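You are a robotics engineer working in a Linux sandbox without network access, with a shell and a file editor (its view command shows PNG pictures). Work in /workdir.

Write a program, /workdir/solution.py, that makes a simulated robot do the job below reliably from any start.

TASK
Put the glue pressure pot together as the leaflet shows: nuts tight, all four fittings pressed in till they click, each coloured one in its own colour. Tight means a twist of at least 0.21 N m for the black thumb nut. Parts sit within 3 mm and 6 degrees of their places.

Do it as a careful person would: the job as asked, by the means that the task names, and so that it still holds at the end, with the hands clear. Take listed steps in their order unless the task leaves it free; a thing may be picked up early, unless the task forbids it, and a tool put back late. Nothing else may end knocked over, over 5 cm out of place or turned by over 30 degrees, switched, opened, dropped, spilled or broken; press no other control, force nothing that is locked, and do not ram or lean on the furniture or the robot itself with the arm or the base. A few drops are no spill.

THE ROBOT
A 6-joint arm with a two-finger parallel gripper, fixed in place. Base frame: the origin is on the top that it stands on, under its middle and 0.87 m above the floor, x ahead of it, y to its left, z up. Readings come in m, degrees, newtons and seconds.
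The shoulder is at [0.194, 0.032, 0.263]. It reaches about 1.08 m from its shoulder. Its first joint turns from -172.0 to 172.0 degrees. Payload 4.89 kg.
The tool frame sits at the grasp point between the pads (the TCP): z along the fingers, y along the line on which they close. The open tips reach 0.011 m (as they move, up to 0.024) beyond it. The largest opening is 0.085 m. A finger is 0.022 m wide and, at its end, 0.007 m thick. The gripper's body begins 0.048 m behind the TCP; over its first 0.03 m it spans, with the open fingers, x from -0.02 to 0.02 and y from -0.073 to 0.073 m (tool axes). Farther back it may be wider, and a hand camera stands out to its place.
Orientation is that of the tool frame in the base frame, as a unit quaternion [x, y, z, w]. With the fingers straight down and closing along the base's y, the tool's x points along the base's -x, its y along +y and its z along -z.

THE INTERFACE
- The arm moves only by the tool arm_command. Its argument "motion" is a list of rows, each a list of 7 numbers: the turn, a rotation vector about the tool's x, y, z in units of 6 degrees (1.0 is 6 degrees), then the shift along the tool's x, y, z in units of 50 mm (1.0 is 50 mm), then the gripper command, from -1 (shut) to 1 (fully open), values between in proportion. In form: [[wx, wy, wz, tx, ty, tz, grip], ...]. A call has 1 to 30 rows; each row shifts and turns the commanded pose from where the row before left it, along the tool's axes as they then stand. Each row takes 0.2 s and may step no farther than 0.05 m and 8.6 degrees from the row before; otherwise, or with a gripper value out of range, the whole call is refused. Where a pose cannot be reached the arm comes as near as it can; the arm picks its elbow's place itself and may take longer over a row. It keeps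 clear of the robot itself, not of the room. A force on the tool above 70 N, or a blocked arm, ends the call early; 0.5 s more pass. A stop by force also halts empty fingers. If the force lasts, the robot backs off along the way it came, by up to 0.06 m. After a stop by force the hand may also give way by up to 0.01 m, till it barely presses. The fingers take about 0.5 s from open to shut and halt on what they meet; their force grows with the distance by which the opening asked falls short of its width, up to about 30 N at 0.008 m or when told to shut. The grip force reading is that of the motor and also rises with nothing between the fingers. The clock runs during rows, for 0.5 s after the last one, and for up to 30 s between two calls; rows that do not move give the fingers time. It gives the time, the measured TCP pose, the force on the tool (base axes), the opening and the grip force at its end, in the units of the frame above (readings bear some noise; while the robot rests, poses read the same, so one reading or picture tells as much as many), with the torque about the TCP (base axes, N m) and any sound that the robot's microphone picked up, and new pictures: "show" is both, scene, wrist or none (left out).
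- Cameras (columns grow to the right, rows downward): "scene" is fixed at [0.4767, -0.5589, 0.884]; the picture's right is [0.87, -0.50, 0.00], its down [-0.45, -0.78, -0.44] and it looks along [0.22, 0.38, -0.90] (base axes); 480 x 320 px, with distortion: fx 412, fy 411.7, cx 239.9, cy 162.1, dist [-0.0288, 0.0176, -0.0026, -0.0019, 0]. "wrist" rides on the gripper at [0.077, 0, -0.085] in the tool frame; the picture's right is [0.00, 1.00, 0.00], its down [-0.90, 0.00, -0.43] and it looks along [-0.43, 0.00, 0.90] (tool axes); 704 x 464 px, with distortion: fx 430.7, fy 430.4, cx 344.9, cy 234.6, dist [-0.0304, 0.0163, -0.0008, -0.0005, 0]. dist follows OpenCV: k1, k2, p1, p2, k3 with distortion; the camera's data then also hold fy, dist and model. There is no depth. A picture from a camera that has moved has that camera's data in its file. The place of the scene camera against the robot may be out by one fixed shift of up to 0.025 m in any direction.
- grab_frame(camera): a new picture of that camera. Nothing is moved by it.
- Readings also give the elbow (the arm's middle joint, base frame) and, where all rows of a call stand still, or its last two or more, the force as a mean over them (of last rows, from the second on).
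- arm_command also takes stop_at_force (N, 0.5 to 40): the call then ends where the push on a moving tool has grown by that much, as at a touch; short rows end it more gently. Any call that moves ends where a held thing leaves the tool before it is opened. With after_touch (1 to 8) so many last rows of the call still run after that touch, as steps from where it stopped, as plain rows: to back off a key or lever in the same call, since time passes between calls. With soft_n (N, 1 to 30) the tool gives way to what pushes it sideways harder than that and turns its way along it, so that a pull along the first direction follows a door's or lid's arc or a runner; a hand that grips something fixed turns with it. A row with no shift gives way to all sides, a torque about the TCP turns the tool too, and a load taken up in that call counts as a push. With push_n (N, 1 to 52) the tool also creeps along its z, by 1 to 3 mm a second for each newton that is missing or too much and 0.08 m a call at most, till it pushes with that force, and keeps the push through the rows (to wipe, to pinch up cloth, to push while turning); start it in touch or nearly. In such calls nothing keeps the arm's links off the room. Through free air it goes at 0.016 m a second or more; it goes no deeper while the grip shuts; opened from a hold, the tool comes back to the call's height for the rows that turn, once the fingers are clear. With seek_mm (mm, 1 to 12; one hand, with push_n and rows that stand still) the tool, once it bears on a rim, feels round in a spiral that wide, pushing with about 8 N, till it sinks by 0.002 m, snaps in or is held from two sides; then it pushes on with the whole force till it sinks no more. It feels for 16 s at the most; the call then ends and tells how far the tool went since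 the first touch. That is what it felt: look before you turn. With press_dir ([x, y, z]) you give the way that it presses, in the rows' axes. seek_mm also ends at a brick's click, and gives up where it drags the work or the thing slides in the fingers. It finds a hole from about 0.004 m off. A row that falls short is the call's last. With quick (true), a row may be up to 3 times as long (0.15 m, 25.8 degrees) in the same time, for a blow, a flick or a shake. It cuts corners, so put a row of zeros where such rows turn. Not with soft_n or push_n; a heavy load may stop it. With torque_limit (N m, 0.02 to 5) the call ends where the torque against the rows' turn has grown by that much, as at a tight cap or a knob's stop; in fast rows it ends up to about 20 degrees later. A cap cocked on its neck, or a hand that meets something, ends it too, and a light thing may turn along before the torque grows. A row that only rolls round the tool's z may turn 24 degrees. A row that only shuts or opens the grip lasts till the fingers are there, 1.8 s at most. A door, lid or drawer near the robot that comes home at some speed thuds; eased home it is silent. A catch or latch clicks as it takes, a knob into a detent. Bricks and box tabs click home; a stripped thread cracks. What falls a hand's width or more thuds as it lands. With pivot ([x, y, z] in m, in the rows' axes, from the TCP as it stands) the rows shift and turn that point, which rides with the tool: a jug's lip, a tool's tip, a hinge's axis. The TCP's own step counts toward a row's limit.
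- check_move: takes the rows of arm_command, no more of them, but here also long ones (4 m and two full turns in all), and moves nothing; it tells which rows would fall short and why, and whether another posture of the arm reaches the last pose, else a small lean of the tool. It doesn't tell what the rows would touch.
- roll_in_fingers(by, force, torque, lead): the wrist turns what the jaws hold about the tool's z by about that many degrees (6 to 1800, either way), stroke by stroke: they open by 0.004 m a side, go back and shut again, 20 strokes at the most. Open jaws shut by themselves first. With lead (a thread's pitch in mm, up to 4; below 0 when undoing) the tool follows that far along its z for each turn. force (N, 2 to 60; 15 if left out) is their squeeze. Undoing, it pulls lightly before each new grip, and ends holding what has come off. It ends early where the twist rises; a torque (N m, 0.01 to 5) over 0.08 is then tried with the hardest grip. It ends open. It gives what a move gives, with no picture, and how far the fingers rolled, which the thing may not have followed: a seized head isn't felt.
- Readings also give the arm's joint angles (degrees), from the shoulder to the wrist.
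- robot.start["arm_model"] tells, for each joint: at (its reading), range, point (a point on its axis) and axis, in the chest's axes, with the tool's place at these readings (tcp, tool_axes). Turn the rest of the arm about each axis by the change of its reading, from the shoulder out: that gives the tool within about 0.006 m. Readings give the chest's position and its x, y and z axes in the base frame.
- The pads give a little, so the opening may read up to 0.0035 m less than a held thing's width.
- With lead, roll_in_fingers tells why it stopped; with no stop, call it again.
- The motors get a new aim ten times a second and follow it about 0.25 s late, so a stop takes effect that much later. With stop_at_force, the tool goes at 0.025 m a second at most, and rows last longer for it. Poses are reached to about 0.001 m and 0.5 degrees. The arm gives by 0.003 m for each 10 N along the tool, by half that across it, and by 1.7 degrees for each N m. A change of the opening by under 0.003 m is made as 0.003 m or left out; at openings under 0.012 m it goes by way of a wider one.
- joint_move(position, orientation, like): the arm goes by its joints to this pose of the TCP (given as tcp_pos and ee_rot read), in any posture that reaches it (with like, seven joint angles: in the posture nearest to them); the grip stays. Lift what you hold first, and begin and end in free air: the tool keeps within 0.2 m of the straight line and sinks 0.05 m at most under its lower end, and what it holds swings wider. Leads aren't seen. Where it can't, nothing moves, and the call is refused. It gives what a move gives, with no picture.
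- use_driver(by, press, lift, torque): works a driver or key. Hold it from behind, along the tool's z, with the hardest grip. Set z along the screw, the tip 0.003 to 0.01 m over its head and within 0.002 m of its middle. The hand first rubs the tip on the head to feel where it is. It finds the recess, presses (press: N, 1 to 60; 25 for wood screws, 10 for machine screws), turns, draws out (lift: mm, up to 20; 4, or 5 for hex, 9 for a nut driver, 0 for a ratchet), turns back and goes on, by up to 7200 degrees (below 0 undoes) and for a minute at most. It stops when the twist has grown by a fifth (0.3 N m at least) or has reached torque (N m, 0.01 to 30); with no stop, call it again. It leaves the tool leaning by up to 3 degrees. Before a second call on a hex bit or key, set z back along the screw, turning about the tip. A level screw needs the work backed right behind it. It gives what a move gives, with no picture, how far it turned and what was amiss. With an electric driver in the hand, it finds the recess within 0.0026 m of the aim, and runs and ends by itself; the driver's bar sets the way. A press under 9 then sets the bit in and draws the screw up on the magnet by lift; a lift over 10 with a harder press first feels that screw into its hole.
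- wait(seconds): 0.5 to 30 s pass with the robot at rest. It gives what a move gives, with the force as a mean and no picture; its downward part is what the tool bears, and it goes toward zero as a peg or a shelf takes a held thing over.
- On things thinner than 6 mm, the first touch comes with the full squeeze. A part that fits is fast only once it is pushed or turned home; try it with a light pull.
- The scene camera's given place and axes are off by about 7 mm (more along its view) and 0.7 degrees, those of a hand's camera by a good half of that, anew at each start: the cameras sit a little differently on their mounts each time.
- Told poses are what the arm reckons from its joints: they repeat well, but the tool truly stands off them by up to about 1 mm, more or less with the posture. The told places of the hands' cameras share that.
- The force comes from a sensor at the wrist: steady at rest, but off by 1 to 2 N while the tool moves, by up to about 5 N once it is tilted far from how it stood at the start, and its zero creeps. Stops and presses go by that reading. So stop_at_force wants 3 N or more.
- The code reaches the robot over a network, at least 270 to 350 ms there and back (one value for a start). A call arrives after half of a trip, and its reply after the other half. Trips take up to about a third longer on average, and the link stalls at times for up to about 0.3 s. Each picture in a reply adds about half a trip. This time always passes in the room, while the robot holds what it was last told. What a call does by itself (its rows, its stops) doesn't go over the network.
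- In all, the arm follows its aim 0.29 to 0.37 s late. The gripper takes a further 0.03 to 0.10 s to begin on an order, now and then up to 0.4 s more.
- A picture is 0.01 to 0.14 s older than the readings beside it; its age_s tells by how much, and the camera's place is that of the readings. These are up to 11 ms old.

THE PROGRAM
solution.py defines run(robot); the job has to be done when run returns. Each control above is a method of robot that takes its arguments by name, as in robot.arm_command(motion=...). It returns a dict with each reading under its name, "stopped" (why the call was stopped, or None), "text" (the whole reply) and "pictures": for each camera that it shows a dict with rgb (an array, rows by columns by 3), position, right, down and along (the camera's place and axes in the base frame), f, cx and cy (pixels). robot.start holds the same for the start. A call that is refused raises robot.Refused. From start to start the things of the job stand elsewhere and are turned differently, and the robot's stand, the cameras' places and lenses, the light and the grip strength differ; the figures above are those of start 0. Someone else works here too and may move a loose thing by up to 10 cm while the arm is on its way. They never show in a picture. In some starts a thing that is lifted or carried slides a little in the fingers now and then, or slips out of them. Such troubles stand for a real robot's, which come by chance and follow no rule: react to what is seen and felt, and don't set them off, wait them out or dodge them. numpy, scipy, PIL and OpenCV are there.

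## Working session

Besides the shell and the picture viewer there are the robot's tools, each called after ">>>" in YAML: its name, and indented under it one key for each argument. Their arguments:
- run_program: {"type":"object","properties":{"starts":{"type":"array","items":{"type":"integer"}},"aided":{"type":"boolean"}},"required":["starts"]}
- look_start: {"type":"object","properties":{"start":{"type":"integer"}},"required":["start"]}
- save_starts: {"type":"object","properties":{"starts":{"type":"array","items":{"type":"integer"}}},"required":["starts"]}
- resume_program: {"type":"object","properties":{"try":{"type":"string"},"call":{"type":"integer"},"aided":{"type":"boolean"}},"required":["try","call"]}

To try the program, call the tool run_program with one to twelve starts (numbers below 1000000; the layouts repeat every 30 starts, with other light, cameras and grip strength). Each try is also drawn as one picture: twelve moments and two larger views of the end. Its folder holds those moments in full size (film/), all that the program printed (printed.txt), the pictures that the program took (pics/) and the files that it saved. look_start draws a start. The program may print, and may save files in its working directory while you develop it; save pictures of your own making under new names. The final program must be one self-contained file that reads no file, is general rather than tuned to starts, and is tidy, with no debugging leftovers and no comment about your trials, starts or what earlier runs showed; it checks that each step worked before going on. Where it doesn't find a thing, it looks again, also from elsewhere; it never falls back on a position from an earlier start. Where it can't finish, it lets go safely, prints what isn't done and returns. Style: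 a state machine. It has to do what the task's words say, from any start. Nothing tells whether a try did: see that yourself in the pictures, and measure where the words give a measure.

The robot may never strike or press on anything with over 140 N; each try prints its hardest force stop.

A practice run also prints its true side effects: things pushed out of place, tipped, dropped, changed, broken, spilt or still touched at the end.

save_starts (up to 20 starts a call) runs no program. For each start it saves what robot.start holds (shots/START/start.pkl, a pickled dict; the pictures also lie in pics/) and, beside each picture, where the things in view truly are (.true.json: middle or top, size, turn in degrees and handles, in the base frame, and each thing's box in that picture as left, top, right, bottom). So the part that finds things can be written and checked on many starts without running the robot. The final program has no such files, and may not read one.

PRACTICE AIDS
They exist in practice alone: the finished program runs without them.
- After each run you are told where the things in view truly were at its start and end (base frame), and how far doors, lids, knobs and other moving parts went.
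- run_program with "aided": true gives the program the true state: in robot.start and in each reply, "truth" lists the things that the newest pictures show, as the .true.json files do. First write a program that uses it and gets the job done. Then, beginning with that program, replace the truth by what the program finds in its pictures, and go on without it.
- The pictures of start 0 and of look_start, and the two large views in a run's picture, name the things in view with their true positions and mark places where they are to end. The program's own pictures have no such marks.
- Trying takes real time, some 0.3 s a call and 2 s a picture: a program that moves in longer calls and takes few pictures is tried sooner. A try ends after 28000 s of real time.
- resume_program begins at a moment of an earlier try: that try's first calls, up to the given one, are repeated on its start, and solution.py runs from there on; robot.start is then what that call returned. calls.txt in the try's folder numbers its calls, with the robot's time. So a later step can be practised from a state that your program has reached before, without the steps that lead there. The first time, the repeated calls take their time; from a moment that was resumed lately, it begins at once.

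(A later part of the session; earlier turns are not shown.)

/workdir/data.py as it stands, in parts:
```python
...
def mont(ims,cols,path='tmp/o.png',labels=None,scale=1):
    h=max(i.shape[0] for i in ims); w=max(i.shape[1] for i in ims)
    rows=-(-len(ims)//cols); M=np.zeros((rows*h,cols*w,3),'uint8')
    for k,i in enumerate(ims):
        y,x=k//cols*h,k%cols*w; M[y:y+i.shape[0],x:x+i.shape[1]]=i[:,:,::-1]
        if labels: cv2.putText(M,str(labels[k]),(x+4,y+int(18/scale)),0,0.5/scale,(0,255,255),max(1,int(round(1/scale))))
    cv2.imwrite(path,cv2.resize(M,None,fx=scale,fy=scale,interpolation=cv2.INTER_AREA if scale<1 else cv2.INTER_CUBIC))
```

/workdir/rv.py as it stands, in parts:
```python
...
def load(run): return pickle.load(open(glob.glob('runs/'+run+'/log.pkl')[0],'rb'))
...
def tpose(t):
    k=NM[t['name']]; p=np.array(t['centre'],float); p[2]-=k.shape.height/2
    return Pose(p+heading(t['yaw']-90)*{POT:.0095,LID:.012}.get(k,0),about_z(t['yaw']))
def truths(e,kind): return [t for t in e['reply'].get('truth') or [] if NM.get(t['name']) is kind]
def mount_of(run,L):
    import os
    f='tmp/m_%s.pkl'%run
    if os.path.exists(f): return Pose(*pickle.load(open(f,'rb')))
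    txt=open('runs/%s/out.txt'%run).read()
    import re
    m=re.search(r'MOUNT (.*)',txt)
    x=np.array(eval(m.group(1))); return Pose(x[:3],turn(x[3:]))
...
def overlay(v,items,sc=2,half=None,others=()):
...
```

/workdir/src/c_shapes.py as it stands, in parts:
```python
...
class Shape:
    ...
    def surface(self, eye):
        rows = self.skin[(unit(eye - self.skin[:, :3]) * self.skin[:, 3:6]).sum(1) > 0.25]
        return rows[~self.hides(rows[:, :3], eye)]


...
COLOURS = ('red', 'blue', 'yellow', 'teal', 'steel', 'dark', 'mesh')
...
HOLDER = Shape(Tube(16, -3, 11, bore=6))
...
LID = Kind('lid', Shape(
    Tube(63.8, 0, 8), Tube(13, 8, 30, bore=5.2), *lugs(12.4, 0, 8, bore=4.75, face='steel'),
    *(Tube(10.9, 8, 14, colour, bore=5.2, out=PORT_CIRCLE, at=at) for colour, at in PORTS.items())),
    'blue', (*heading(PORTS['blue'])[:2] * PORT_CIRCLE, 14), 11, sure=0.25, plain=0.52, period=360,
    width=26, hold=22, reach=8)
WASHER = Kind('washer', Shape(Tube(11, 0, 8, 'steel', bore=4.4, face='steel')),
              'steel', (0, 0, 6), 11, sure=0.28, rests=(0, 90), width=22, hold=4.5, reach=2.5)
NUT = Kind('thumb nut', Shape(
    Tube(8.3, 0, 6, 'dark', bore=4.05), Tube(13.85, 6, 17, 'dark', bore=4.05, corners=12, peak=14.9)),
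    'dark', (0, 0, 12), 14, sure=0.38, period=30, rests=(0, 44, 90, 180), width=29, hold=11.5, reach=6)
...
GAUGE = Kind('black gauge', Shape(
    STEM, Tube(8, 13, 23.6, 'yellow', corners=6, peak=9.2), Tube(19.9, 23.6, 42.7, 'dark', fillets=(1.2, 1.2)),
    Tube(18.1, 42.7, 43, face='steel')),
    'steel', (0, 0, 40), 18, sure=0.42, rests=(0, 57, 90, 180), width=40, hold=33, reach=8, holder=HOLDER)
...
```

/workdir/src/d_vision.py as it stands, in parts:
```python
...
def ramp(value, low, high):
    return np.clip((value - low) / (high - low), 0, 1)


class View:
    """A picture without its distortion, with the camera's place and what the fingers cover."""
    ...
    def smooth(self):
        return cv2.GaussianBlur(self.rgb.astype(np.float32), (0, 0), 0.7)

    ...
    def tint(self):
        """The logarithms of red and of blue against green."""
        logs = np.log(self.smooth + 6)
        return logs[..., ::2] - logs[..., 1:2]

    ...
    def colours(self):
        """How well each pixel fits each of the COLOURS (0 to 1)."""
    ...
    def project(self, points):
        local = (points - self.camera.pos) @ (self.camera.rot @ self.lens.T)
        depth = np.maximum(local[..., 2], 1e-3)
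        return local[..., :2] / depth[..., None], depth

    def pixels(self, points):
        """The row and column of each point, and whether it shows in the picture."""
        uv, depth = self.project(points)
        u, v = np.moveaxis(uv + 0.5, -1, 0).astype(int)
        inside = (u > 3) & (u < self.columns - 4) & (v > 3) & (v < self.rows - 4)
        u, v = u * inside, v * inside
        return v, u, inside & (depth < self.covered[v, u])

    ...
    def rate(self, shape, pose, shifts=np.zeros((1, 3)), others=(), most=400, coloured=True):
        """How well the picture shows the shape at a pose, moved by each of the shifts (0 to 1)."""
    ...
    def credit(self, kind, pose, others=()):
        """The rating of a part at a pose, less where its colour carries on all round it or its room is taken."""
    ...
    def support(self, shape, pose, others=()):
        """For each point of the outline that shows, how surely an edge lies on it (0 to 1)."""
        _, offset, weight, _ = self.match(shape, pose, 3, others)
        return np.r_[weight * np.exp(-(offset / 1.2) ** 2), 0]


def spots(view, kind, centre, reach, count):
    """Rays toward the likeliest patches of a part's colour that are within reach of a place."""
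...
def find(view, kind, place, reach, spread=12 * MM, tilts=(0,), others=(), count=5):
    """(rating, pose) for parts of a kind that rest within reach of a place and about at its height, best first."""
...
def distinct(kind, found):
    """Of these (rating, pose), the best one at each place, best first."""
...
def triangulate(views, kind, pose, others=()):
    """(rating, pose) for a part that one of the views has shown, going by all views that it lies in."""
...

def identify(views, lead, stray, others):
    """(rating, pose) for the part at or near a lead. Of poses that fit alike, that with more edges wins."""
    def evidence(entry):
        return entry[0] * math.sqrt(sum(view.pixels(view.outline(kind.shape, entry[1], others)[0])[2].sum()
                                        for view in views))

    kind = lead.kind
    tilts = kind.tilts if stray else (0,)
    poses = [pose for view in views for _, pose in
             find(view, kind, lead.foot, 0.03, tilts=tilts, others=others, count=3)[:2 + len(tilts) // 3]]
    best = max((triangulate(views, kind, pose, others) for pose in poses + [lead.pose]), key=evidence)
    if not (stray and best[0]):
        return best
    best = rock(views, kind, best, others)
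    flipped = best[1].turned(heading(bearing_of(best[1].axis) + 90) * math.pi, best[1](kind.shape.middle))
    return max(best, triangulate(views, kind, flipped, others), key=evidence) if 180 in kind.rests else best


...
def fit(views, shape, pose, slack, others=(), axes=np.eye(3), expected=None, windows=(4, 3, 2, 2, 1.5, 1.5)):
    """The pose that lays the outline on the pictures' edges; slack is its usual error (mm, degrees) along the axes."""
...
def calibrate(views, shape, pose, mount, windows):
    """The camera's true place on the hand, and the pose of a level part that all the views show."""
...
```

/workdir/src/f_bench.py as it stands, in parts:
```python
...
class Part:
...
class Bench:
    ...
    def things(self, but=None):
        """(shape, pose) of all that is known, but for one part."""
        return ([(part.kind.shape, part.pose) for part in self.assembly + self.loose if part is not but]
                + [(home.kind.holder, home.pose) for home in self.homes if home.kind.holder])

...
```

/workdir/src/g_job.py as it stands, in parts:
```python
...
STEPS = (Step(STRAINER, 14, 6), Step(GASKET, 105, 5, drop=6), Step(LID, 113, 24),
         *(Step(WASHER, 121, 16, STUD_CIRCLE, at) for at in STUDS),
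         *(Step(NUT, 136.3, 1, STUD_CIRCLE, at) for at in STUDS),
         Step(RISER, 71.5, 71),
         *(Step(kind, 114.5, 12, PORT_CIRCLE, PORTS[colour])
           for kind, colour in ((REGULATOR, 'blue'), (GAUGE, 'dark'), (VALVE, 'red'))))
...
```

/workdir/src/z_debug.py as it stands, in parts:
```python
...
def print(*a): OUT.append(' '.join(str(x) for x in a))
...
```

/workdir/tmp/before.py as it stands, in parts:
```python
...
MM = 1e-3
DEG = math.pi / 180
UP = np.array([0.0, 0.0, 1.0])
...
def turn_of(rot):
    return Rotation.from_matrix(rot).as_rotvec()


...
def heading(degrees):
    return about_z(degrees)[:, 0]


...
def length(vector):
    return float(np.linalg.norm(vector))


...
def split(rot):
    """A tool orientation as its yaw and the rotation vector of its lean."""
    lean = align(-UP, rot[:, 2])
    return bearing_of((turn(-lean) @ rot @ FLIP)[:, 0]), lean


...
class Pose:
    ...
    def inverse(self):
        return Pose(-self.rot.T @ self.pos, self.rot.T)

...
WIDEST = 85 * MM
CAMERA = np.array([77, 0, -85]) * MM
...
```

View /workdir/runs/024_start40/film.png

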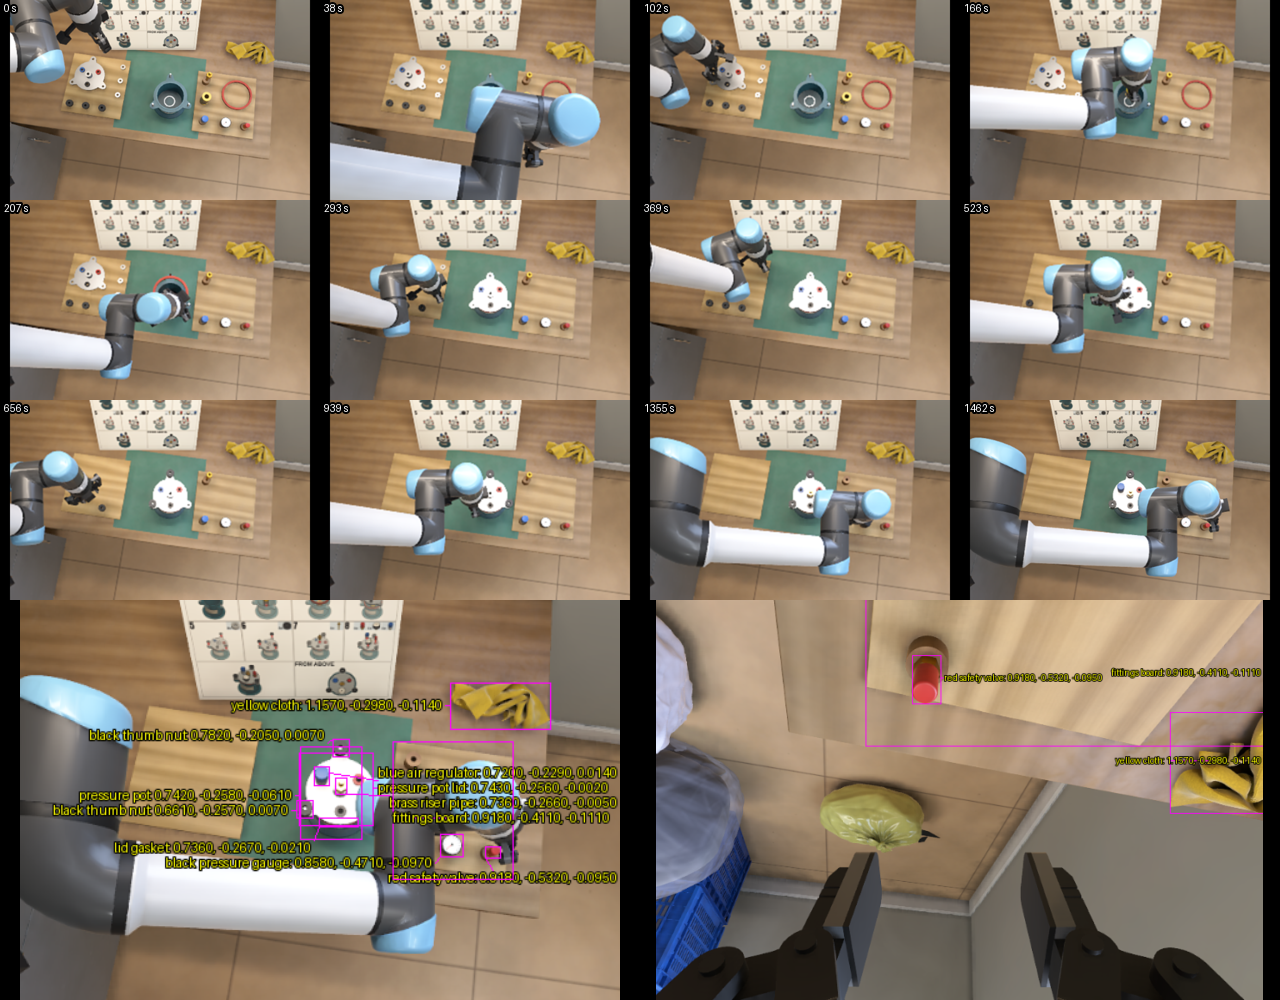

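```bash
cd /workdir && ls runs/024_start40/pics | grep png | tail -14; cat runs/024_start40/pics/256_wrist.json; cat rv.py; cat mm.py
```

```text
286_wrist.png
292_wrist.png
293_wrist.png
294_wrist.png
295_wrist.png
296_wrist.png
297_wrist.png
298_wrist.png
300_wrist.png
301_wrist.png
302_wrist.png
303_wrist.png
304_wrist.png
305_wrist.png
# helpers for new-style logs
import sys,glob,pickle,time,numpy as np,cv2,data
exec(compile(''.join(open(f).read() for f in sorted(glob.glob('src/[a-g]_*.py'))),'job','exec'),globals())
np.set_printoptions(suppress=True,linewidth=200)
NM={'pressure pot':POT,'glue strainer':STRAINER,'lid gasket':GASKET,'pressure pot lid':LID,'thick washer':WASHER,'black thumb nut':NUT,'blue air regulator':REGULATOR,'black pressure gauge':GAUGE,'red safety valve':VALVE,'brass riser pipe':RISER}
def load(run): return pickle.load(open(glob.glob('runs/'+run+'/log.pkl')[0],'rb'))
def toolof(r): return Pose(r['tcp_pos'],Rotation.from_quat(r['ee_rot']).as_matrix())
def mk(e,mount=Pose()):
    r=e['reply']; return View(data.pic(e),mount,toolof(r),r['gripper_width'])
def tpose(t):
    k=NM[t['name']]; p=np.array(t['centre'],float); p[2]-=k.shape.height/2
    return Pose(p+heading(t['yaw']-90)*{POT:.0095,LID:.012}.get(k,0),about_z(t['yaw']))
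def truths(e,kind): return [t for t in e['reply'].get('truth') or [] if NM.get(t['name']) is kind]
def mount_of(run,L):
    import os
    f='tmp/m_%s.pkl'%run
    if os.path.exists(f): return Pose(*pickle.load(open(f,'rb')))
    txt=open('runs/%s/out.txt'%run).read()
    import re
    m=re.search(r'MOUNT (.*)',txt)
    x=np.array(eval(m.group(1))); return Pose(x[:3],turn(x[3:]))
def gam(im,g=0.75): return (255*(im/255.)**g).astype('uint8')
def overlay(v,items,sc=2,half=None,others=()):
    im=cv2.resize(gam(v.rgb),None,fx=sc,fy=sc,interpolation=cv2.INTER_CUBIC)
    for sh,p in items:
        P,_=v.outline(sh,p,others); ok=v.pixels(P)[2]; uv=(v.project(P[ok])[0]+0.5)*sc-0.5
        for q in uv: cv2.circle(im,(int(round(q[0])),int(round(q[1]))),1,(0,255,0),-1)
    if half:
        c=((v.project(items[0][1](items[0][0].middle))[0]+0.5)*sc); h=int(half*sc)
        im=cv2.getRectSubPix(im,(2*h,2*h),(float(c[0]),float(c[1])))
    return im
if __name__=='__main__':
    # rv.py run cols scale idx...
    L=load(sys.argv[1]); ids=sys.argv[4:]
    ims=[]
    for i in ids:
        e=L[int(i.rstrip('s'))]; im=gam(data.pic(e,'scene' if i.endswith('s') else 'wrist')['rgb']); ims.append(cv2.resize(im,(704,464)))
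    data.mont(ims,int(sys.argv[2]),labels=['%s %s'%(i,L[int(i.rstrip('s'))]['tag']) for i in ids],scale=float(sys.argv[3]))
# mm.py cols scale run:idx ...   montage over several runs
from rv import *
ims=[];lab=[];C={}
for a in sys.argv[3:]:
    run,i=a.split(':'); L=C.setdefault(run,None) or load(run); C[run]=L; cam='scene' if i.endswith('s') else 'wrist'; i=int(i.rstrip('s'))
    while cam not in L[i]['reply']['pictures']: i-=1
    e=L[i]; ims.append(cv2.resize(gam(data.pic(e,cam)['rgb']),(704,464))); lab.append('%s:%d %s'%(run[4:],i,e['tag']))
data.mont(ims,int(sys.argv[1]),labels=lab,scale=float(sys.argv[2]))cat: runs/024_start40/pics/256_wrist.json: No such file or directory
```

```bash
cd /workdir && cat runs/024_start40/pics/305_wrist.json; cat data.py | head -40; cat > fm.py <<'EOF'
# fm.py run cols scale idx...  montage of a final run's pictures
import sys,cv2,numpy as np,data
run=sys.argv[1]; ims=[]
for i in sys.argv[4:]:
    im=cv2.imread('runs/%s/pics/%03d_wrist.png'%(run,int(i)))[...,::-1]; ims.append((255*(im/255.)**0.8).astype('uint8'))
data.mont(ims,int(sys.argv[2]),labels=sys.argv[4:],scale=float(sys.argv[3]))
EOF
python fm.py 024_start40 3 0.6 292 293 294 295 296 297 298 300 301 302 303 304
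```

```text
{"position": [0.8029, -0.44, 0.1455], "right": [0.51, 0.8602, -0.003], "down": [0.5468, -0.3215, 0.7731], "along": [0.664, -0.3959, -0.6343], "f": 430.7, "cx": 344.9, "cy": 234.6, "fy": 430.4, "dist": [-0.0304, 0.0163, -0.0008, -0.0005, 0], "model": "radial", "age_s": 0.056}import pickle,glob,cv2,numpy as np
def load(run):
    L=pickle.load(open(glob.glob('runs/'+run+'/log.pkl')[0],'rb'))
    return L
def pic(e,cam='wrist'):
    c=dict(e['reply']['pictures'][cam]); c['rgb']=cv2.imdecode(c['rgb'],1); return c
RUNS=['013_start1']+['014_start%d'%i for i in range(2,10)]
def mont(ims,cols,path='tmp/o.png',labels=None,scale=1):
    h=max(i.shape[0] for i in ims); w=max(i.shape[1] for i in ims)
    rows=-(-len(ims)//cols); M=np.zeros((rows*h,cols*w,3),'uint8')
    for k,i in enumerate(ims):
        y,x=k//cols*h,k%cols*w; M[y:y+i.shape[0],x:x+i.shape[1]]=i[:,:,::-1]
        if labels: cv2.putText(M,str(labels[k]),(x+4,y+int(18/scale)),0,0.5/scale,(0,255,255),max(1,int(round(1/scale))))
    cv2.imwrite(path,cv2.resize(M,None,fx=scale,fy=scale,interpolation=cv2.INTER_AREA if scale<1 else cv2.INTER_CUBIC))
```

View /workdir/tmp/o.png

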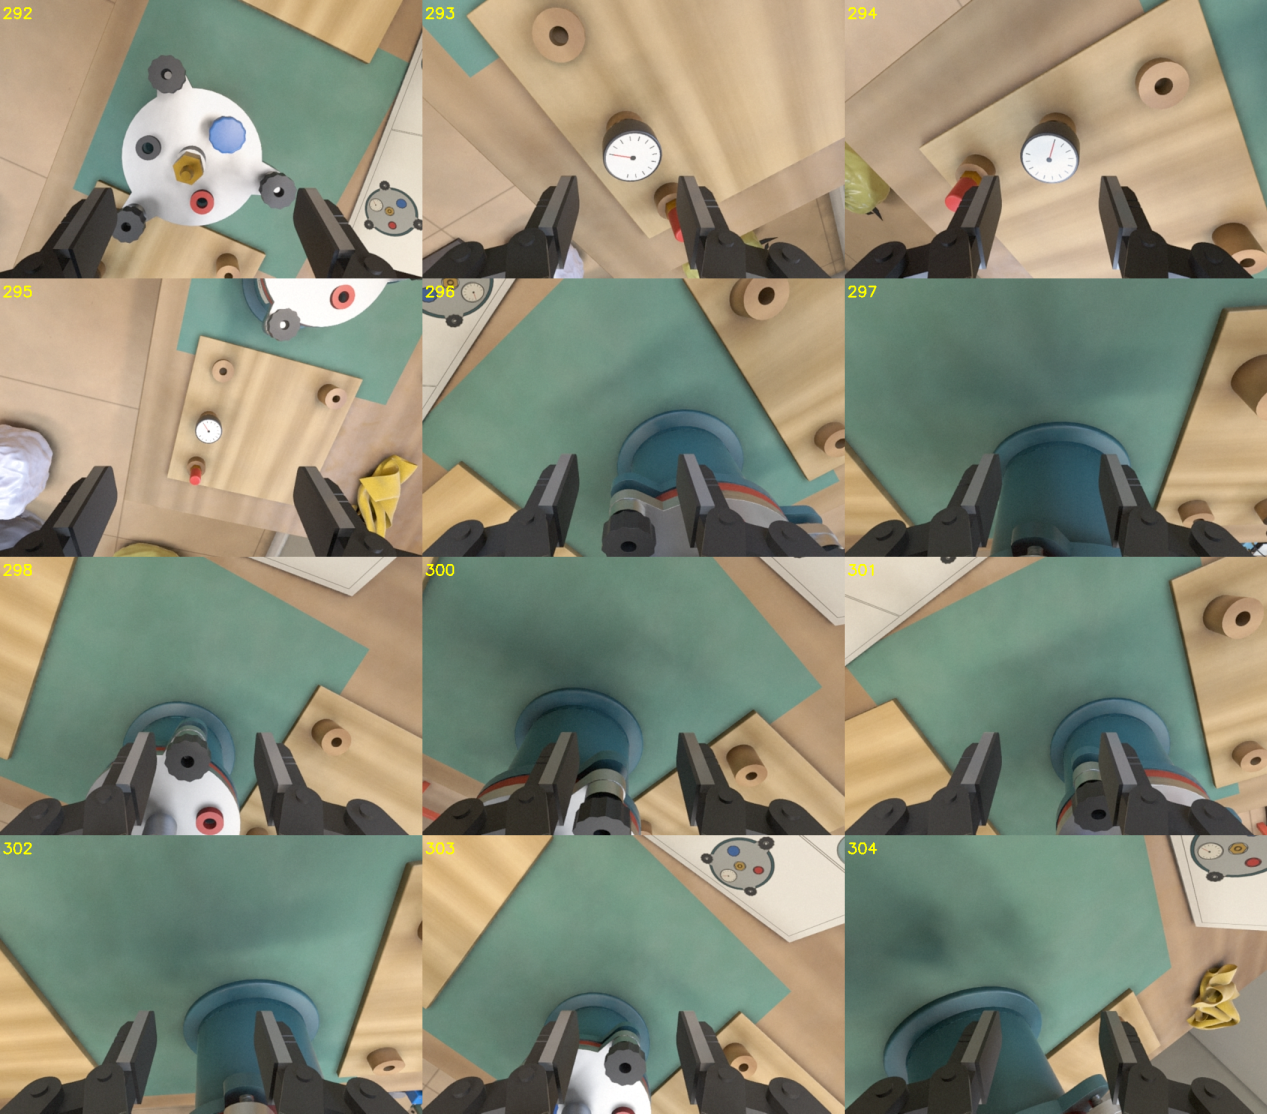

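```bash
cd /workdir && export OMP_NUM_THREADS=1 OPENBLAS_NUM_THREADS=1 && cat > fv.py <<'EOF'
# helpers for final (log-free) runs
from rv import *
import json,os
def fpic(run,i):
    p=json.load(open('runs/%s/pics/%03d_wrist.json'%(run,i))); p['rgb']=cv2.imread('runs/%s/pics/%03d_wrist.png'%(run,i))[...,::-1].copy(); return p
def fview(run,i,mount=Pose(),width=0.05):
    p=fpic(run,i); v=View(p,mount)
    inhand=Pose(CAMERA,Rotation.from_matrix(np.array([[0,1,0],[-.903,0,-.43],[-.43,0,.903]]).T).as_matrix())
    v.tool,v.width=v.told@inhand.inverse,width; return v
def ids(run): return sorted(int(os.path.basename(f)[:3]) for f in glob.glob('runs/%s/pics/*_wrist.png'%run))
def fmount(run,lid,yaw):
    f='tmp/m_%s.pkl'%run
    if os.path.exists(f): return Pose(*pickle.load(open(f,'rb')))
    pose=tpose(dict(name='pressure pot lid',centre=lid,yaw=yaw)); views=[];poses=[]
    for i in ids(run)[:22]:
        v=fview(run,i,width=WIDEST); uv,d=v.project(pose(LID.shape.middle))
        if d<0.33 and length(uv-[345,235])<60:
            r,p=find(v,LID,pose.pos,0.15,spread=0.03,count=3)[0]; views.append(v); poses.append(fit([v],LID.shape,p,(5,5,10,.01,.01,5)))
    print(len(views),'views')
    change = np.r_[np.concatenate([np.c_[np.eye(3), -view.told.rot] for view in views]), 0.05 * np.eye(6)[3:]]
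    rough = np.linalg.lstsq(change, np.r_[np.concatenate([pose.pos for pose in poses]), 0, 0, 0], rcond=None)[0]
    m,l=calibrate(views, LID.shape, Pose(rough[:3], poses[2].rot), Pose(rough[3:]),(5, 4, 3, 3, 2, 2, 1.5, 1.5, 1.5))
    pickle.dump((m.pos,m.rot),open(f,'wb')); return m
EOF
cat > t_g40.py <<'EOF'
from fv import *
run='024_start40'; M=fmount(run,[0.544,0.035,-0.107],-45); print(M.pos*1000,turn_of(M.rot)/DEG)
g=tpose(dict(name='black pressure gauge',centre=[0.858,-0.471,-0.097],yaw=-45)); g.pos[2]=-0.1185
V=[fview(run,i,M) for i in (293,294)]+[fview(run,295,M,WIDEST)]
others=[(HOLDER,g)]
print('identify',identify(V[:2],Part(GAUGE,g),False,others)[0])
r,p=triangulate(V[:2],GAUGE,g,others); print(r,p.pos)
for v in V:
    print('edge',v.rate(GAUGE.shape,p,others=others,coloured=False),'both',v.rate(GAUGE.shape,p,others=others),'credit',v.credit(GAUGE,p,others),'sup',v.support(GAUGE.shape,p,others).mean(), [(round(r,2),q.pos.round(3),round(q.tilt)) for r,q in find(v,GAUGE,g.pos,0.1,others=others)[:2]])
ims=[overlay(v,[(GAUGE.shape,p)],3,80,others) for v in V]+[cv2.resize(np.repeat((v.colours[COLOURS.index('steel')].astype(float)*255).astype('uint8')[...,None],3,2),(480,316)) for v in V]
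data.mont(ims,3)
EOF
python t_g40.py
```

```text
5 views
[ 2.12511339 -0.7777247  -1.9712328 ] [ 0.21859376 -0.41923408  0.23429119]
identify 0.4037948059911316
0.4037948059911316 [ 0.85790599 -0.4716282  -0.11884593]
edge [0.90188445] both [0.88715093] credit 0.5792635021979123 sup 0.8880257301563038 [(np.float64(0.59), array([ 0.858, -0.472, -0.119]), 0), (np.float64(0.02), array([ 0.76 , -0.509, -0.123]), 0)]
edge [0.88631054] both [0.87836641] credit 0.2283261097843509 sup 0.8391779608054637 [(np.float64(0.07), array([ 0.77 , -0.479, -0.128]), 0), (np.float64(0.03), array([ 0.891, -0.582, -0.113]), 0)]
edge [0.87100627] both [0.81677039] credit 0.42908324097213446 sup 0.710562242026761 [(np.float64(0.44), array([ 0.857, -0.472, -0.119]), 0), (np.float64(0.1), array([ 0.804, -0.368, -0.121]), 0)]
```

View /workdir/tmp/o.png

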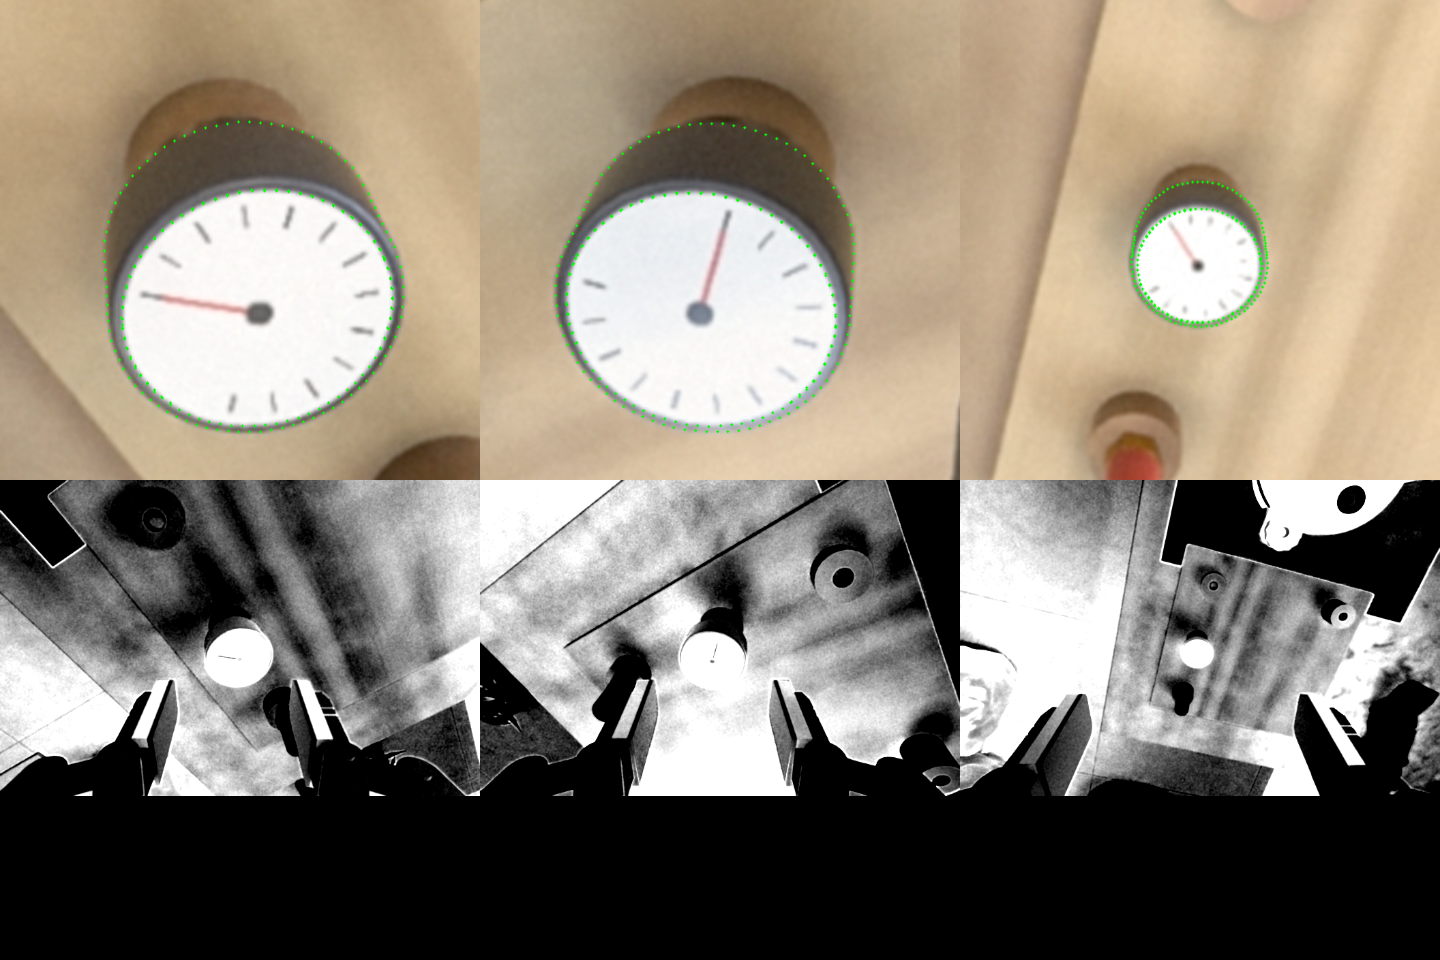

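```bash
cd /workdir && export OMP_NUM_THREADS=1 OPENBLAS_NUM_THREADS=1 && cat t_false.py; cat t_rock.py | head -40; ls runs | tr '\n' ' '; cat >> t_g40.py <<'EOF'
for v in V:
    uv=v.project(p(UP*.043))[0].astype(int); d=v.project(p(UP*.043))[1]; r=int(35e-3*430/d)
    print('face',v.tint[uv[1]+3,uv[0]+3],v.smooth[uv[1]+3,uv[0]+3],'ring',[ (v.tint[uv[1]+a*r,uv[0]+b*r].round(2).tolist(),v.smooth[uv[1]+a*r,uv[0]+b*r].round().tolist()) for a,b in ((1,0),(0,1),(0,-1))])
b=Bench(-.122); b.pot=tpose(dict(name='pressure pot',centre=[0.742,-0.258,-0.061],yaw=-37)); b.fitted=[Part(s.kind,s.pose+UP*(-7.8*MM*(s.kind is NUT))) for s in STEPS[:11]]
b.homes=[Part(GAUGE,g)]; others=b.things(); v=V[2]
print([(round(r,2),q(GAUGE.shape.middle).round(3),round(q.tilt)) for r,q in distinct(GAUGE,find(v,GAUGE,np.r_[g.pos[:2],-.125],0.6,tilts=GAUGE.rests,others=others,count=8))])
print([(round(r,2),q(GAUGE.shape.middle).round(3),round(q.tilt)) for r,q in distinct(GAUGE,find(v,GAUGE,b.pot(UP*.121),0.08,tilts=GAUGE.rests,others=others))])
EOF
python t_g40.py | tail -5
```

```text
# every stray locate in the logs with rating, room and truth
from rv import *
from t_loc import things
import re
only=sys.argv[1].split(',')
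for run in sys.argv[2:]:
    L=load(run); M=mount_of(run,L); lines=open('runs/%s/out.txt'%run).read().split('\n'); done=[]
    for k,l in enumerate(lines):
        if not l.startswith('locate') or not (lines[k-1].startswith(('search',))): continue
        i=int(re.search(r'#(\d+)',l).group(1)); i0=int(re.search(r'#(\d+)',lines[k-1]).group(1))
        ids=[j for j in range(i0+1,i+1) if L[j]['tag']=='locate' and L[j]['reply']['pictures']][-4:]
        if not ids: continue
        kind=[x for x in NM.values() if x.name==L[ids[0]]['name']][0]
        if only!=['all'] and kind.name.split()[-1] not in only: continue
        m=re.search(r'\[(.*?)\]',lines[k-1])
        if not m: continue
        lead=np.array([float(x) for x in m.group(1).split()])
        if any(k2 is kind and length(lead-q)<0.004 for k2,q in done): continue
        done.append((kind,lead))
        T=things(L,i,kind,lead); pot=tpose(T['pressure pot'][0])
        if length((lead-pot.pos)[:2])>0.13: continue
        tt=min([t for j in ids for t in truths(L[j],kind)],key=lambda t:length(t['centre']-lead),default=None)
        views=[mk(L[j],M) for j in ids]
        b=Bench(-0.122); b.pot=pot
        allt=[t for e in L[:i+1] for t in e['reply'].get('truth') or []]
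        for s in STEPS:
            at=(pot@s.pose)(s.kind.shape.middle)
            if any(NM.get(t['name']) is s.kind and length(t['centre']-at)<(0.016 if s.kind is LID else 0.01) and t['tilt']<3 for t in allt): b.fitted.append(Part(s.kind,s.pose+UP*(-7.8*MM*(s.kind is NUT and kind in FITTINGS))))
        others=b.things()
        foot=np.r_[lead[:2],-0.125 if lead[2]<-0.05 else -0.009]; t0=time.process_time()
        r,p=identify(views,Part(kind,Pose(foot)),True,others)
        if not p: continue
        bulk=p(kind.shape.bulk); ov=sum(o.kind.shape.contains(o.pose.inverse(bulk)).mean() for o in b.assembly); c=p(kind.shape.middle)
        print(run[1:],i,kind.name.split()[-1],'r%.2f ov%.2f t%.0f'%(r,ov,p.tilt),'rad %.0f z %.0f'%(length((c-pot.pos)[:2])/MM,(Part(kind,p).foot-pot.pos)[2]/MM),'e%.0f'%(length(c-tt['centre'])/MM) if tt else '','old',*re.findall(r'r(0\.\d+)',l),flush=True)
# identify on logged stray views, against truth
from rv import *
from t_loc import things
import re
only=sys.argv[1].split(',')
_rock=rock; B=[]
def rock(v,k,b,o): B.append(b); return _rock(v,k,b,o)
for run in sys.argv[2:]:
    L=load(run); M=mount_of(run,L); lines=open('runs/%s/out.txt'%run).read().split('\n'); done=[]
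    for k,l in enumerate(lines):
        if not l.startswith('locate') or not (lines[k-1].startswith(('search','seat'))): continue
        i=int(re.search(r'#(\d+)',l).group(1)); j=i; ids=[]
        i0=int(re.search(r'#(\d+)',lines[k-1]).group(1))
        ids=[j for j in range(i0+1,i+1) if L[j]['tag']=='locate' and L[j]['reply']['pictures']][-3:]
        if not ids: continue
        kind=[x for x in NM.values() if x.name==L[ids[0]]['name']][0]
        if only!=['all'] and kind.name.split()[-1] not in only: continue
        m=re.search(r'\[(.*?)\]',lines[k-1] if lines[k-1].startswith('search') else l)
        if not m: continue
        lead=np.array([float(x) for x in m.group(1).split()])
        tt=min([t for j in ids for t in truths(L[j],kind)],key=lambda t:length(t['centre']-lead),default=None)
        if not tt or length((tt['centre']-lead)[:2])>0.03 or (kind,tuple(tt['centre'])) in done: continue
        done.append((kind,tuple(tt['centre'])))
        views=[mk(L[j],M) for j in ids]
        T=things(L,i,kind,lead); others=[(NM[n].shape,tpose(t)) for n in T if n in NM for t in T[n] if t['tilt']<5 and (NM[n] is not kind or length(t['centre']-np.array(tt['centre']))>0.015) and length((t['centre']-lead)[:2])<0.2]
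        foot=np.r_[lead[:2],-0.125 if lead[2]<-0.05 else -0.009]; t0=time.process_time(); B.clear()
        r,p=identify(views,Part(kind,Pose(foot)),True,others)
        f=lambda r,p:'%.2f t%.0f e%.0f'%(r,p.tilt,length(p(kind.shape.middle)-tt['centre'])/MM) if p else 'none'
        print(run[1:],i,kind.name.split()[-1],'true',tt['tilt'],'|',f(*B[0]) if B else '','->',f(r,p),'%.0fs'%(time.process_time()-t0),flush=True)
002_start1 004_start0 005_start0 006_start0 007_start0 008_start0 009_start0 010_start0 011_start0 012_start1 013_start1 014_start2 014_start3 014_start4 014_start5 014_start6 014_start7 014_start8 014_start9 015_start10 015_start11 015_start12 015_start13 015_start14 015_start15 015_start16 015_start17 015_start18 015_start19 015_start20 015_start21 016_start0 016_start1 017_start0 017_start1 017_start5 017_start7 018_start0 018_start15 018_start17 018_start2 018_start3 018_start5 018_start6 018_start7 019_start0 019_start10 019_start11 019_start12 019_start13 019_start14 019_start16 019_start17 019_start18 019_start6 019_start8 019_start9 020_start1 020_start13 020_start2 020_start3 020_start4 020_start8 021_start10 021_start11 021_start12 021_start19 021_start5 021_start7 022_start14 022_start15 022_start16 022_start17 022_start6 022_start9 023_start22 023_start23 023_start24 023_start25 023_start26 023_start27 023_start28 023_start29 024_start40 024_start41 024_start42 024_start43 024_start44 024_start45 024_start46 024_start47 face [ 0.0181551 -0.0164876] [157.50998 154.56827 151.9426 ] ring [([0.15000000596046448, -0.2800000011920929], [181.0, 155.0, 116.0]), ([0.1599999964237213, -0.2800000011920929], [187.0, 159.0, 118.0]), ([0.20999999344348907, -0.23999999463558197], [130.0, 104.0, 81.0])]
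face [-0.04441452  0.06608248] [136.63841 143.11642 153.30328] ring [([0.15000000596046448, -0.20000000298023224], [198.0, 169.0, 138.0]), ([0.1599999964237213, -0.2199999988079071], [174.0, 147.0, 117.0]), ([0.18000000715255737, -0.2800000011920929], [148.0, 122.0, 91.0])]
face [ 0.00269794 -0.00163555] [249.7391  249.05008 248.63324] ring [([0.15000000596046448, -0.25999999046325684], [199.0, 169.0, 129.0]), ([0.1599999964237213, -0.25999999046325684], [197.0, 166.0, 127.0]), ([0.14000000059604645, -0.25], [213.0, 184.0, 142.0])]
[(np.float64(0.1), array([ 0.739, -0.31 , -0.107]), 0), (np.float64(0.06), array([ 0.775, -0.306, -0.113]), 57), (np.float64(0.05), array([ 0.766, -0.816, -0.115]), 57), (np.float64(0.05), array([ 1.056, -0.291, -0.1  ]), 91), (np.float64(0.03), array([ 1.019, -0.303, -0.101]), 0), (np.float64(0.01), array([ 0.809, -0.196, -0.109]), 180), (np.float64(0.0), array([ 0.784, -0.173, -0.104]), 90), (np.float64(0.0), array([ 1.161, -0.453, -0.104]), 57), (np.float64(0.0), array([ 1.132, -0.464, -0.096]), 0), (np.float64(0.0), array([ 0.755, -0.274, -0.115]), 57), (np.float64(0.0), array([ 0.794, -0.266, -0.108]), 180)]
[(np.float64(0.27), array([ 0.768, -0.268,  0.008]), 54), (np.float64(0.14), array([ 0.762, -0.335,  0.011]), 0), (np.float64(0.11), array([ 0.796, -0.246,  0.016]), 90)]
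```

```bash
cd /workdir && export OMP_NUM_THREADS=1 OPENBLAS_NUM_THREADS=1 && cat > t_wb.py <<'EOF'
from fv import *
LIDS={40:([0.544,0.035,-0.107],-45),41:([0.53,0.026,-0.107],-41),42:([0.539,0.031,-0.107],-39),43:([0.545,0.027,-0.107],-42),44:([0.544,0.028,-0.107],-45),45:([0.541,0.035,-0.107],-45),46:([0.544,0.028,-0.107],-45),47:([0.544,0.029,-0.107],-45)}
face=np.array([heading(a)*r+UP*8 for a in range(0,360,15) for r in (56,60)])*MM
wood=np.array([heading(a+d)*r for a in (30,150,270) for d in range(-20,21,5) for r in (76,82)])*MM
def samples(views,lid):
    F=[];W=[];S=[]
    for v in views:
        a,b,ok=v.pixels(lid(face)); F.append(np.r_[np.median(v.tint[a,b][ok],axis=0),np.median(v.smooth[a,b][ok].max(1))])
        a,b,ok=v.pixels(lid(wood)); W.append(np.median(v.tint[a,b][ok],axis=0)); S.append(float(v.colours[4][a,b][ok].mean()))
    return np.array(F),np.array(W),np.array(S)
def calviews(run):
    if run.startswith('024'):
        c,y=LIDS[int(run.split('start')[1])]; M=fmount(run,c,y); lid=tpose(dict(name='pressure pot lid',centre=c,yaw=y)); views=[]
        for i in ids(run)[:22]:
            v=fview(run,i,M,WIDEST); uv,d=v.project(lid(LID.shape.middle))
            if d<0.33 and length(uv-[345,235])<60: views.append(v)
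        return views,lid
    L=load(run); M=mount_of(run,L); E=[e for e in L if e['tag']=='calibrate' and 'wrist' in e['reply']['pictures']][-5:]
    return [mk(e,M) for e in E],tpose(truths(E[0],LID)[0])
if __name__=='__main__':
  seen=set()
  for run in sorted(os.listdir('runs'))[::-1]:
    n=int(run.split('start')[1])
    if n in seen or run<'017': continue
    try: views,lid=calviews(run)
    except Exception as e: continue
    seen.add(n); F,W,S=samples(views,lid)
    print(run,'lid',np.median(F,0).round(2),'sd',F.std(0)[:2].round(2),'wood',np.median(W,0).round(2),'sd',W.std(0).round(2),'diff',(np.median(W,0)-np.median(F,0)[:2]).round(2),'steel %.2f'%S.max(),flush=True)
EOF
python t_wb.py | grep -v views
```

```text
024_start47 lid [  0.06  -0.08 151.21] sd [0.01 0.01] wood [ 0.24 -0.41] sd [0.   0.01] diff [ 0.17 -0.34] steel 0.00
024_start46 lid [  0.05  -0.06 202.65] sd [0.02 0.02] wood [ 0.21 -0.4 ] sd [0.   0.01] diff [ 0.16 -0.34] steel 0.00
024_start45 lid [  0.07  -0.04 163.27] sd [0.01 0.01] wood [ 0.24 -0.39] sd [0.   0.01] diff [ 0.17 -0.35] steel 0.00
024_start44 lid [  0.05  -0.04 167.51] sd [0.01 0.02] wood [ 0.21 -0.38] sd [0.   0.01] diff [ 0.16 -0.34] steel 0.00
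024_start43 lid [  0.02  -0.04 188.89] sd [0.01 0.02] wood [ 0.17 -0.38] sd [0.   0.01] diff [ 0.15 -0.34] steel 0.00
024_start42 lid [  0.05  -0.05 159.12] sd [0.01 0.01] wood [ 0.22 -0.38] sd [0.   0.01] diff [ 0.17 -0.34] steel 0.00
024_start41 lid [  0.03  -0.02 142.  ] sd [0.01 0.01] wood [ 0.2  -0.37] sd [0.   0.01] diff [ 0.16 -0.35] steel 0.00
024_start40 lid [  0.03  -0.04 199.92] sd [0.01 0.01] wood [ 0.2  -0.37] sd [0.   0.01] diff [ 0.16 -0.33] steel 0.00
023_start29 lid [  0.06  -0.07 187.56] sd [0.02 0.02] wood [ 0.22 -0.42] sd [0.   0.01] diff [ 0.16 -0.35] steel 0.00
023_start28 lid [  0.04  -0.05 165.54] sd [0.   0.01] wood [ 0.22 -0.4 ] sd [0.   0.01] diff [ 0.18 -0.35] steel 0.00
023_start27 lid [  0.09  -0.07 144.64] sd [0.01 0.02] wood [ 0.27 -0.41] sd [0.01 0.01] diff [ 0.18 -0.34] steel 0.00
023_start26 lid [ -0.03  -0.01 196.02] sd [0.01 0.01] wood [ 0.13 -0.35] sd [0.   0.01] diff [ 0.15 -0.34] steel 0.12
023_start25 lid [  0.09  -0.08 142.59] sd [0.01 0.02] wood [ 0.26 -0.43] sd [0.   0.01] diff [ 0.17 -0.35] steel 0.00
023_start24 lid [  0.01  -0.02 163.36] sd [0.01 0.02] wood [ 0.17 -0.37] sd [0.   0.01] diff [ 0.17 -0.35] steel 0.03
023_start23 lid [  0.06  -0.04 150.72] sd [0.01 0.02] wood [ 0.22 -0.38] sd [0.   0.01] diff [ 0.16 -0.34] steel 0.00
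023_start22 lid [  0.06  -0.09 191.75] sd [0.01 0.02] wood [ 0.22 -0.44] sd [0.   0.01] diff [ 0.16 -0.35] steel 0.00
022_start9 lid [  0.13  -0.15 154.46] sd [0.01 0.02] wood [ 0.3  -0.51] sd [0.   0.01] diff [ 0.17 -0.35] steel 0.00
022_start17 lid [  0.06  -0.07 225.66] sd [0.03 0.04] wood [ 0.23 -0.43] sd [0.   0.01] diff [ 0.17 -0.36] steel 0.00
022_start16 lid [  0.07  -0.08 178.65] sd [0.01 0.02] wood [ 0.24 -0.43] sd [0.   0.01] diff [ 0.16 -0.35] steel 0.00
022_start15 lid [  0.03  -0.05 182.97] sd [0.   0.01] wood [ 0.2  -0.39] sd [0.   0.01] diff [ 0.17 -0.35] steel 0.00
022_start14 lid [  0.11  -0.15 192.1 ] sd [0.02 0.02] wood [ 0.28 -0.51] sd [0.   0.01] diff [ 0.17 -0.36] steel 0.00
021_start7 lid [  0.1   -0.09 171.8 ] sd [0.01 0.02] wood [ 0.26 -0.42] sd [0.01 0.01] diff [ 0.17 -0.33] steel 0.00
021_start5 lid [  0.    -0.03 166.11] sd [0.01 0.02] wood [ 0.16 -0.37] sd [0.   0.01] diff [ 0.16 -0.34] steel 0.01
021_start19 lid [  0.07  -0.06 174.01] sd [0.02 0.02] wood [ 0.23 -0.4 ] sd [0.   0.01] diff [ 0.16 -0.33] steel 0.00
021_start12 lid [  0.04  -0.05 188.02] sd [0.01 0.02] wood [ 0.2  -0.39] sd [0.   0.01] diff [ 0.17 -0.34] steel 0.00
021_start11 lid [  0.08  -0.06 163.82] sd [0.01 0.02] wood [ 0.24 -0.4 ] sd [0.01 0.01] diff [ 0.16 -0.34] steel 0.00
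021_start10 lid [  0.01  -0.02 223.15] sd [0.01 0.01] wood [ 0.17 -0.36] sd [0.   0.01] diff [ 0.16 -0.34] steel 0.04
020_start8 lid [  0.07  -0.06 185.95] sd [0.01 0.02] wood [ 0.22 -0.4 ] sd [0.   0.01] diff [ 0.15 -0.34] steel 0.00
020_start4 lid [  0.04  -0.06 181.64] sd [0.01 0.02] wood [ 0.2 -0.4] sd [0.   0.01] diff [ 0.16 -0.35] steel 0.00
020_start3 lid [  0.06  -0.04 164.8 ] sd [0.01 0.01] wood [ 0.23 -0.38] sd [0.   0.01] diff [ 0.17 -0.34] steel 0.00
020_start2 lid [  0.1   -0.09 161.78] sd [0.02 0.02] wood [ 0.26 -0.45] sd [0.   0.01] diff [ 0.17 -0.36] steel 0.00
020_start13 lid [  0.08  -0.1  182.4 ] sd [0.01 0.02] wood [ 0.24 -0.46] sd [0.   0.01] diff [ 0.16 -0.36] steel 0.00
020_start1 lid [  0.04  -0.05 183.38] sd [0.01 0.02] wood [ 0.2  -0.39] sd [0.   0.01] diff [ 0.16 -0.34] steel 0.00
019_start6 lid [  0.08  -0.06 188.32] sd [0.01 0.02] wood [ 0.25 -0.4 ] sd [0.   0.01] diff [ 0.17 -0.35] steel 0.00
019_start18 lid [  0.05  -0.04 170.22] sd [0.01 0.01] wood [ 0.21 -0.38] sd [0.   0.01] diff [ 0.16 -0.34] steel 0.00
019_start0 lid [  0.07  -0.06 150.6 ] sd [0.01 0.02] wood [ 0.24 -0.39] sd [0.   0.01] diff [ 0.17 -0.33] steel 0.00
```

```bash
cd /workdir && export OMP_NUM_THREADS=1 OPENBLAS_NUM_THREADS=1 && cat > t_wb2.py <<'EOF'
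from t_wb import *
def steel(v,white,hi,lo):
    light=v.smooth.max(axis=2); light=light/np.percentile(light,65)
    return ramp(np.linalg.norm(v.tint-white,axis=2),hi,lo)*ramp(light,.25,.45)
def rank(v,kind,pose):
    rays=spots(v,kind,np.r_[pose.pos[:2],-.12],0.6,40); c=pose(np.array(kind.patch)*MM)-v.camera.pos
    d=np.linalg.norm(np.cross(rays,c),axis=1); k=np.nonzero(d<0.8*kind.size*MM)[0]
    return k[0] if len(k) else 40
R=[];seen=set()
for run in sorted(os.listdir('runs'))[::-1]:
    n=int(run.split('start')[1])
    if n in seen or run<'017' or run>='024': continue
    try: views,lid=calviews(run)
    except Exception as e: continue
    seen.add(n); white=np.median(samples(views,lid)[0],0)[:2]; L=load(run); M=mount_of(run,L)
    for e in L:
        if e['tag'] not in ('survey','orient','search','locate','find_pot') or 'wrist' not in e['reply']['pictures']: continue
        if e['tag'] in('locate','search','find_pot') and e['name'] not in (WASHER.name,GAUGE.name): continue
        v=mk(e,M); T=[(k,tpose(t),t) for k in (WASHER,GAUGE) for t in truths(e,k) if t['tilt']<3 and t['centre'][2]<-.05 and (e['tag'] in ('survey','orient') or e['name']==k.name)]
        T=[(k,p,t) for k,p,t in T if v.pixels(p(k.shape.hull))[2].mean()>.95]
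        if not T: continue
        maps=[v.colours[4].astype('f4'),steel(v,white,.26,.13),steel(v,white,.22,.10),steel(v,np.array([.05,-.06]),.3,.08)]; row=[[] for _ in T]
        for m in maps:
            v.colours[4]=m
            for j,(k,p,t) in enumerate(T):
                sk=k.shape.surface(p.inverse(v.camera.pos)); sk=sk[sk[:,6]==4]; a,b,ok=v.pixels(p(sk[:,:3]))
                row[j]+=[rank(v,k,p),m[a,b].mean()]
        R+=[(k is GAUGE,e['tag']=='locate',*r) for (k,p,t),r in zip(T,row)]
R=np.array(R); np.save('tmp/wb2.npy',R)
for g in (0,1):
  for near in (0,1):
    X=R[(R[:,0]==g)&(R[:,1]==near)]; print('gauge' if g else 'washer','near' if near else 'wide',len(X))
    for j in range(4): print('   top8 %.3f top3 %.3f  member p2 %.2f p10 %.2f p50 %.2f'%((X[:,2+2*j]<8).mean(),(X[:,2+2*j]<3).mean(),*np.percentile(X[:,3+2*j],[2,10,50])))
EOF
time python t_wb2.py
```

```text
washer wide 582
   top8 0.857 top3 0.526  member p2 0.60 p10 0.77 p50 1.00
   top8 0.833 top3 0.471  member p2 0.62 p10 0.73 p50 1.00
   top8 0.789 top3 0.392  member p2 0.51 p10 0.65 p50 0.98
   top8 0.825 top3 0.497  member p2 0.41 p10 0.67 p50 0.99
washer near 465
   top8 0.935 top3 0.800  member p2 0.49 p10 0.90 p50 1.00
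   top8 0.938 top3 0.804  member p2 0.38 p10 0.86 p50 1.00
   top8 0.927 top3 0.798  member p2 0.22 p10 0.77 p50 1.00
   top8 0.929 top3 0.811  member p2 0.29 p10 0.77 p50 0.99
gauge wide 97
   top8 1.000 top3 0.948  member p2 0.91 p10 0.97 p50 1.00
   top8 1.000 top3 0.990  member p2 0.92 p10 0.97 p50 1.00
   top8 1.000 top3 1.000  member p2 0.89 p10 0.94 p50 1.00
   top8 1.000 top3 1.000  member p2 0.90 p10 0.95 p50 0.99
gauge near 79
   top8 1.000 top3 1.000  member p2 0.94 p10 0.97 p50 0.99
   top8 1.000 top3 1.000  member p2 0.94 p10 0.96 p50 0.99
   top8 1.000 top3 1.000  member p2 0.93 p10 0.95 p50 0.98
   top8 1.000 top3 1.000  member p2 0.88 p10 0.95 p50 0.98
real	1m56.926s
user	1m58.906s
sys	0m1.619s
```

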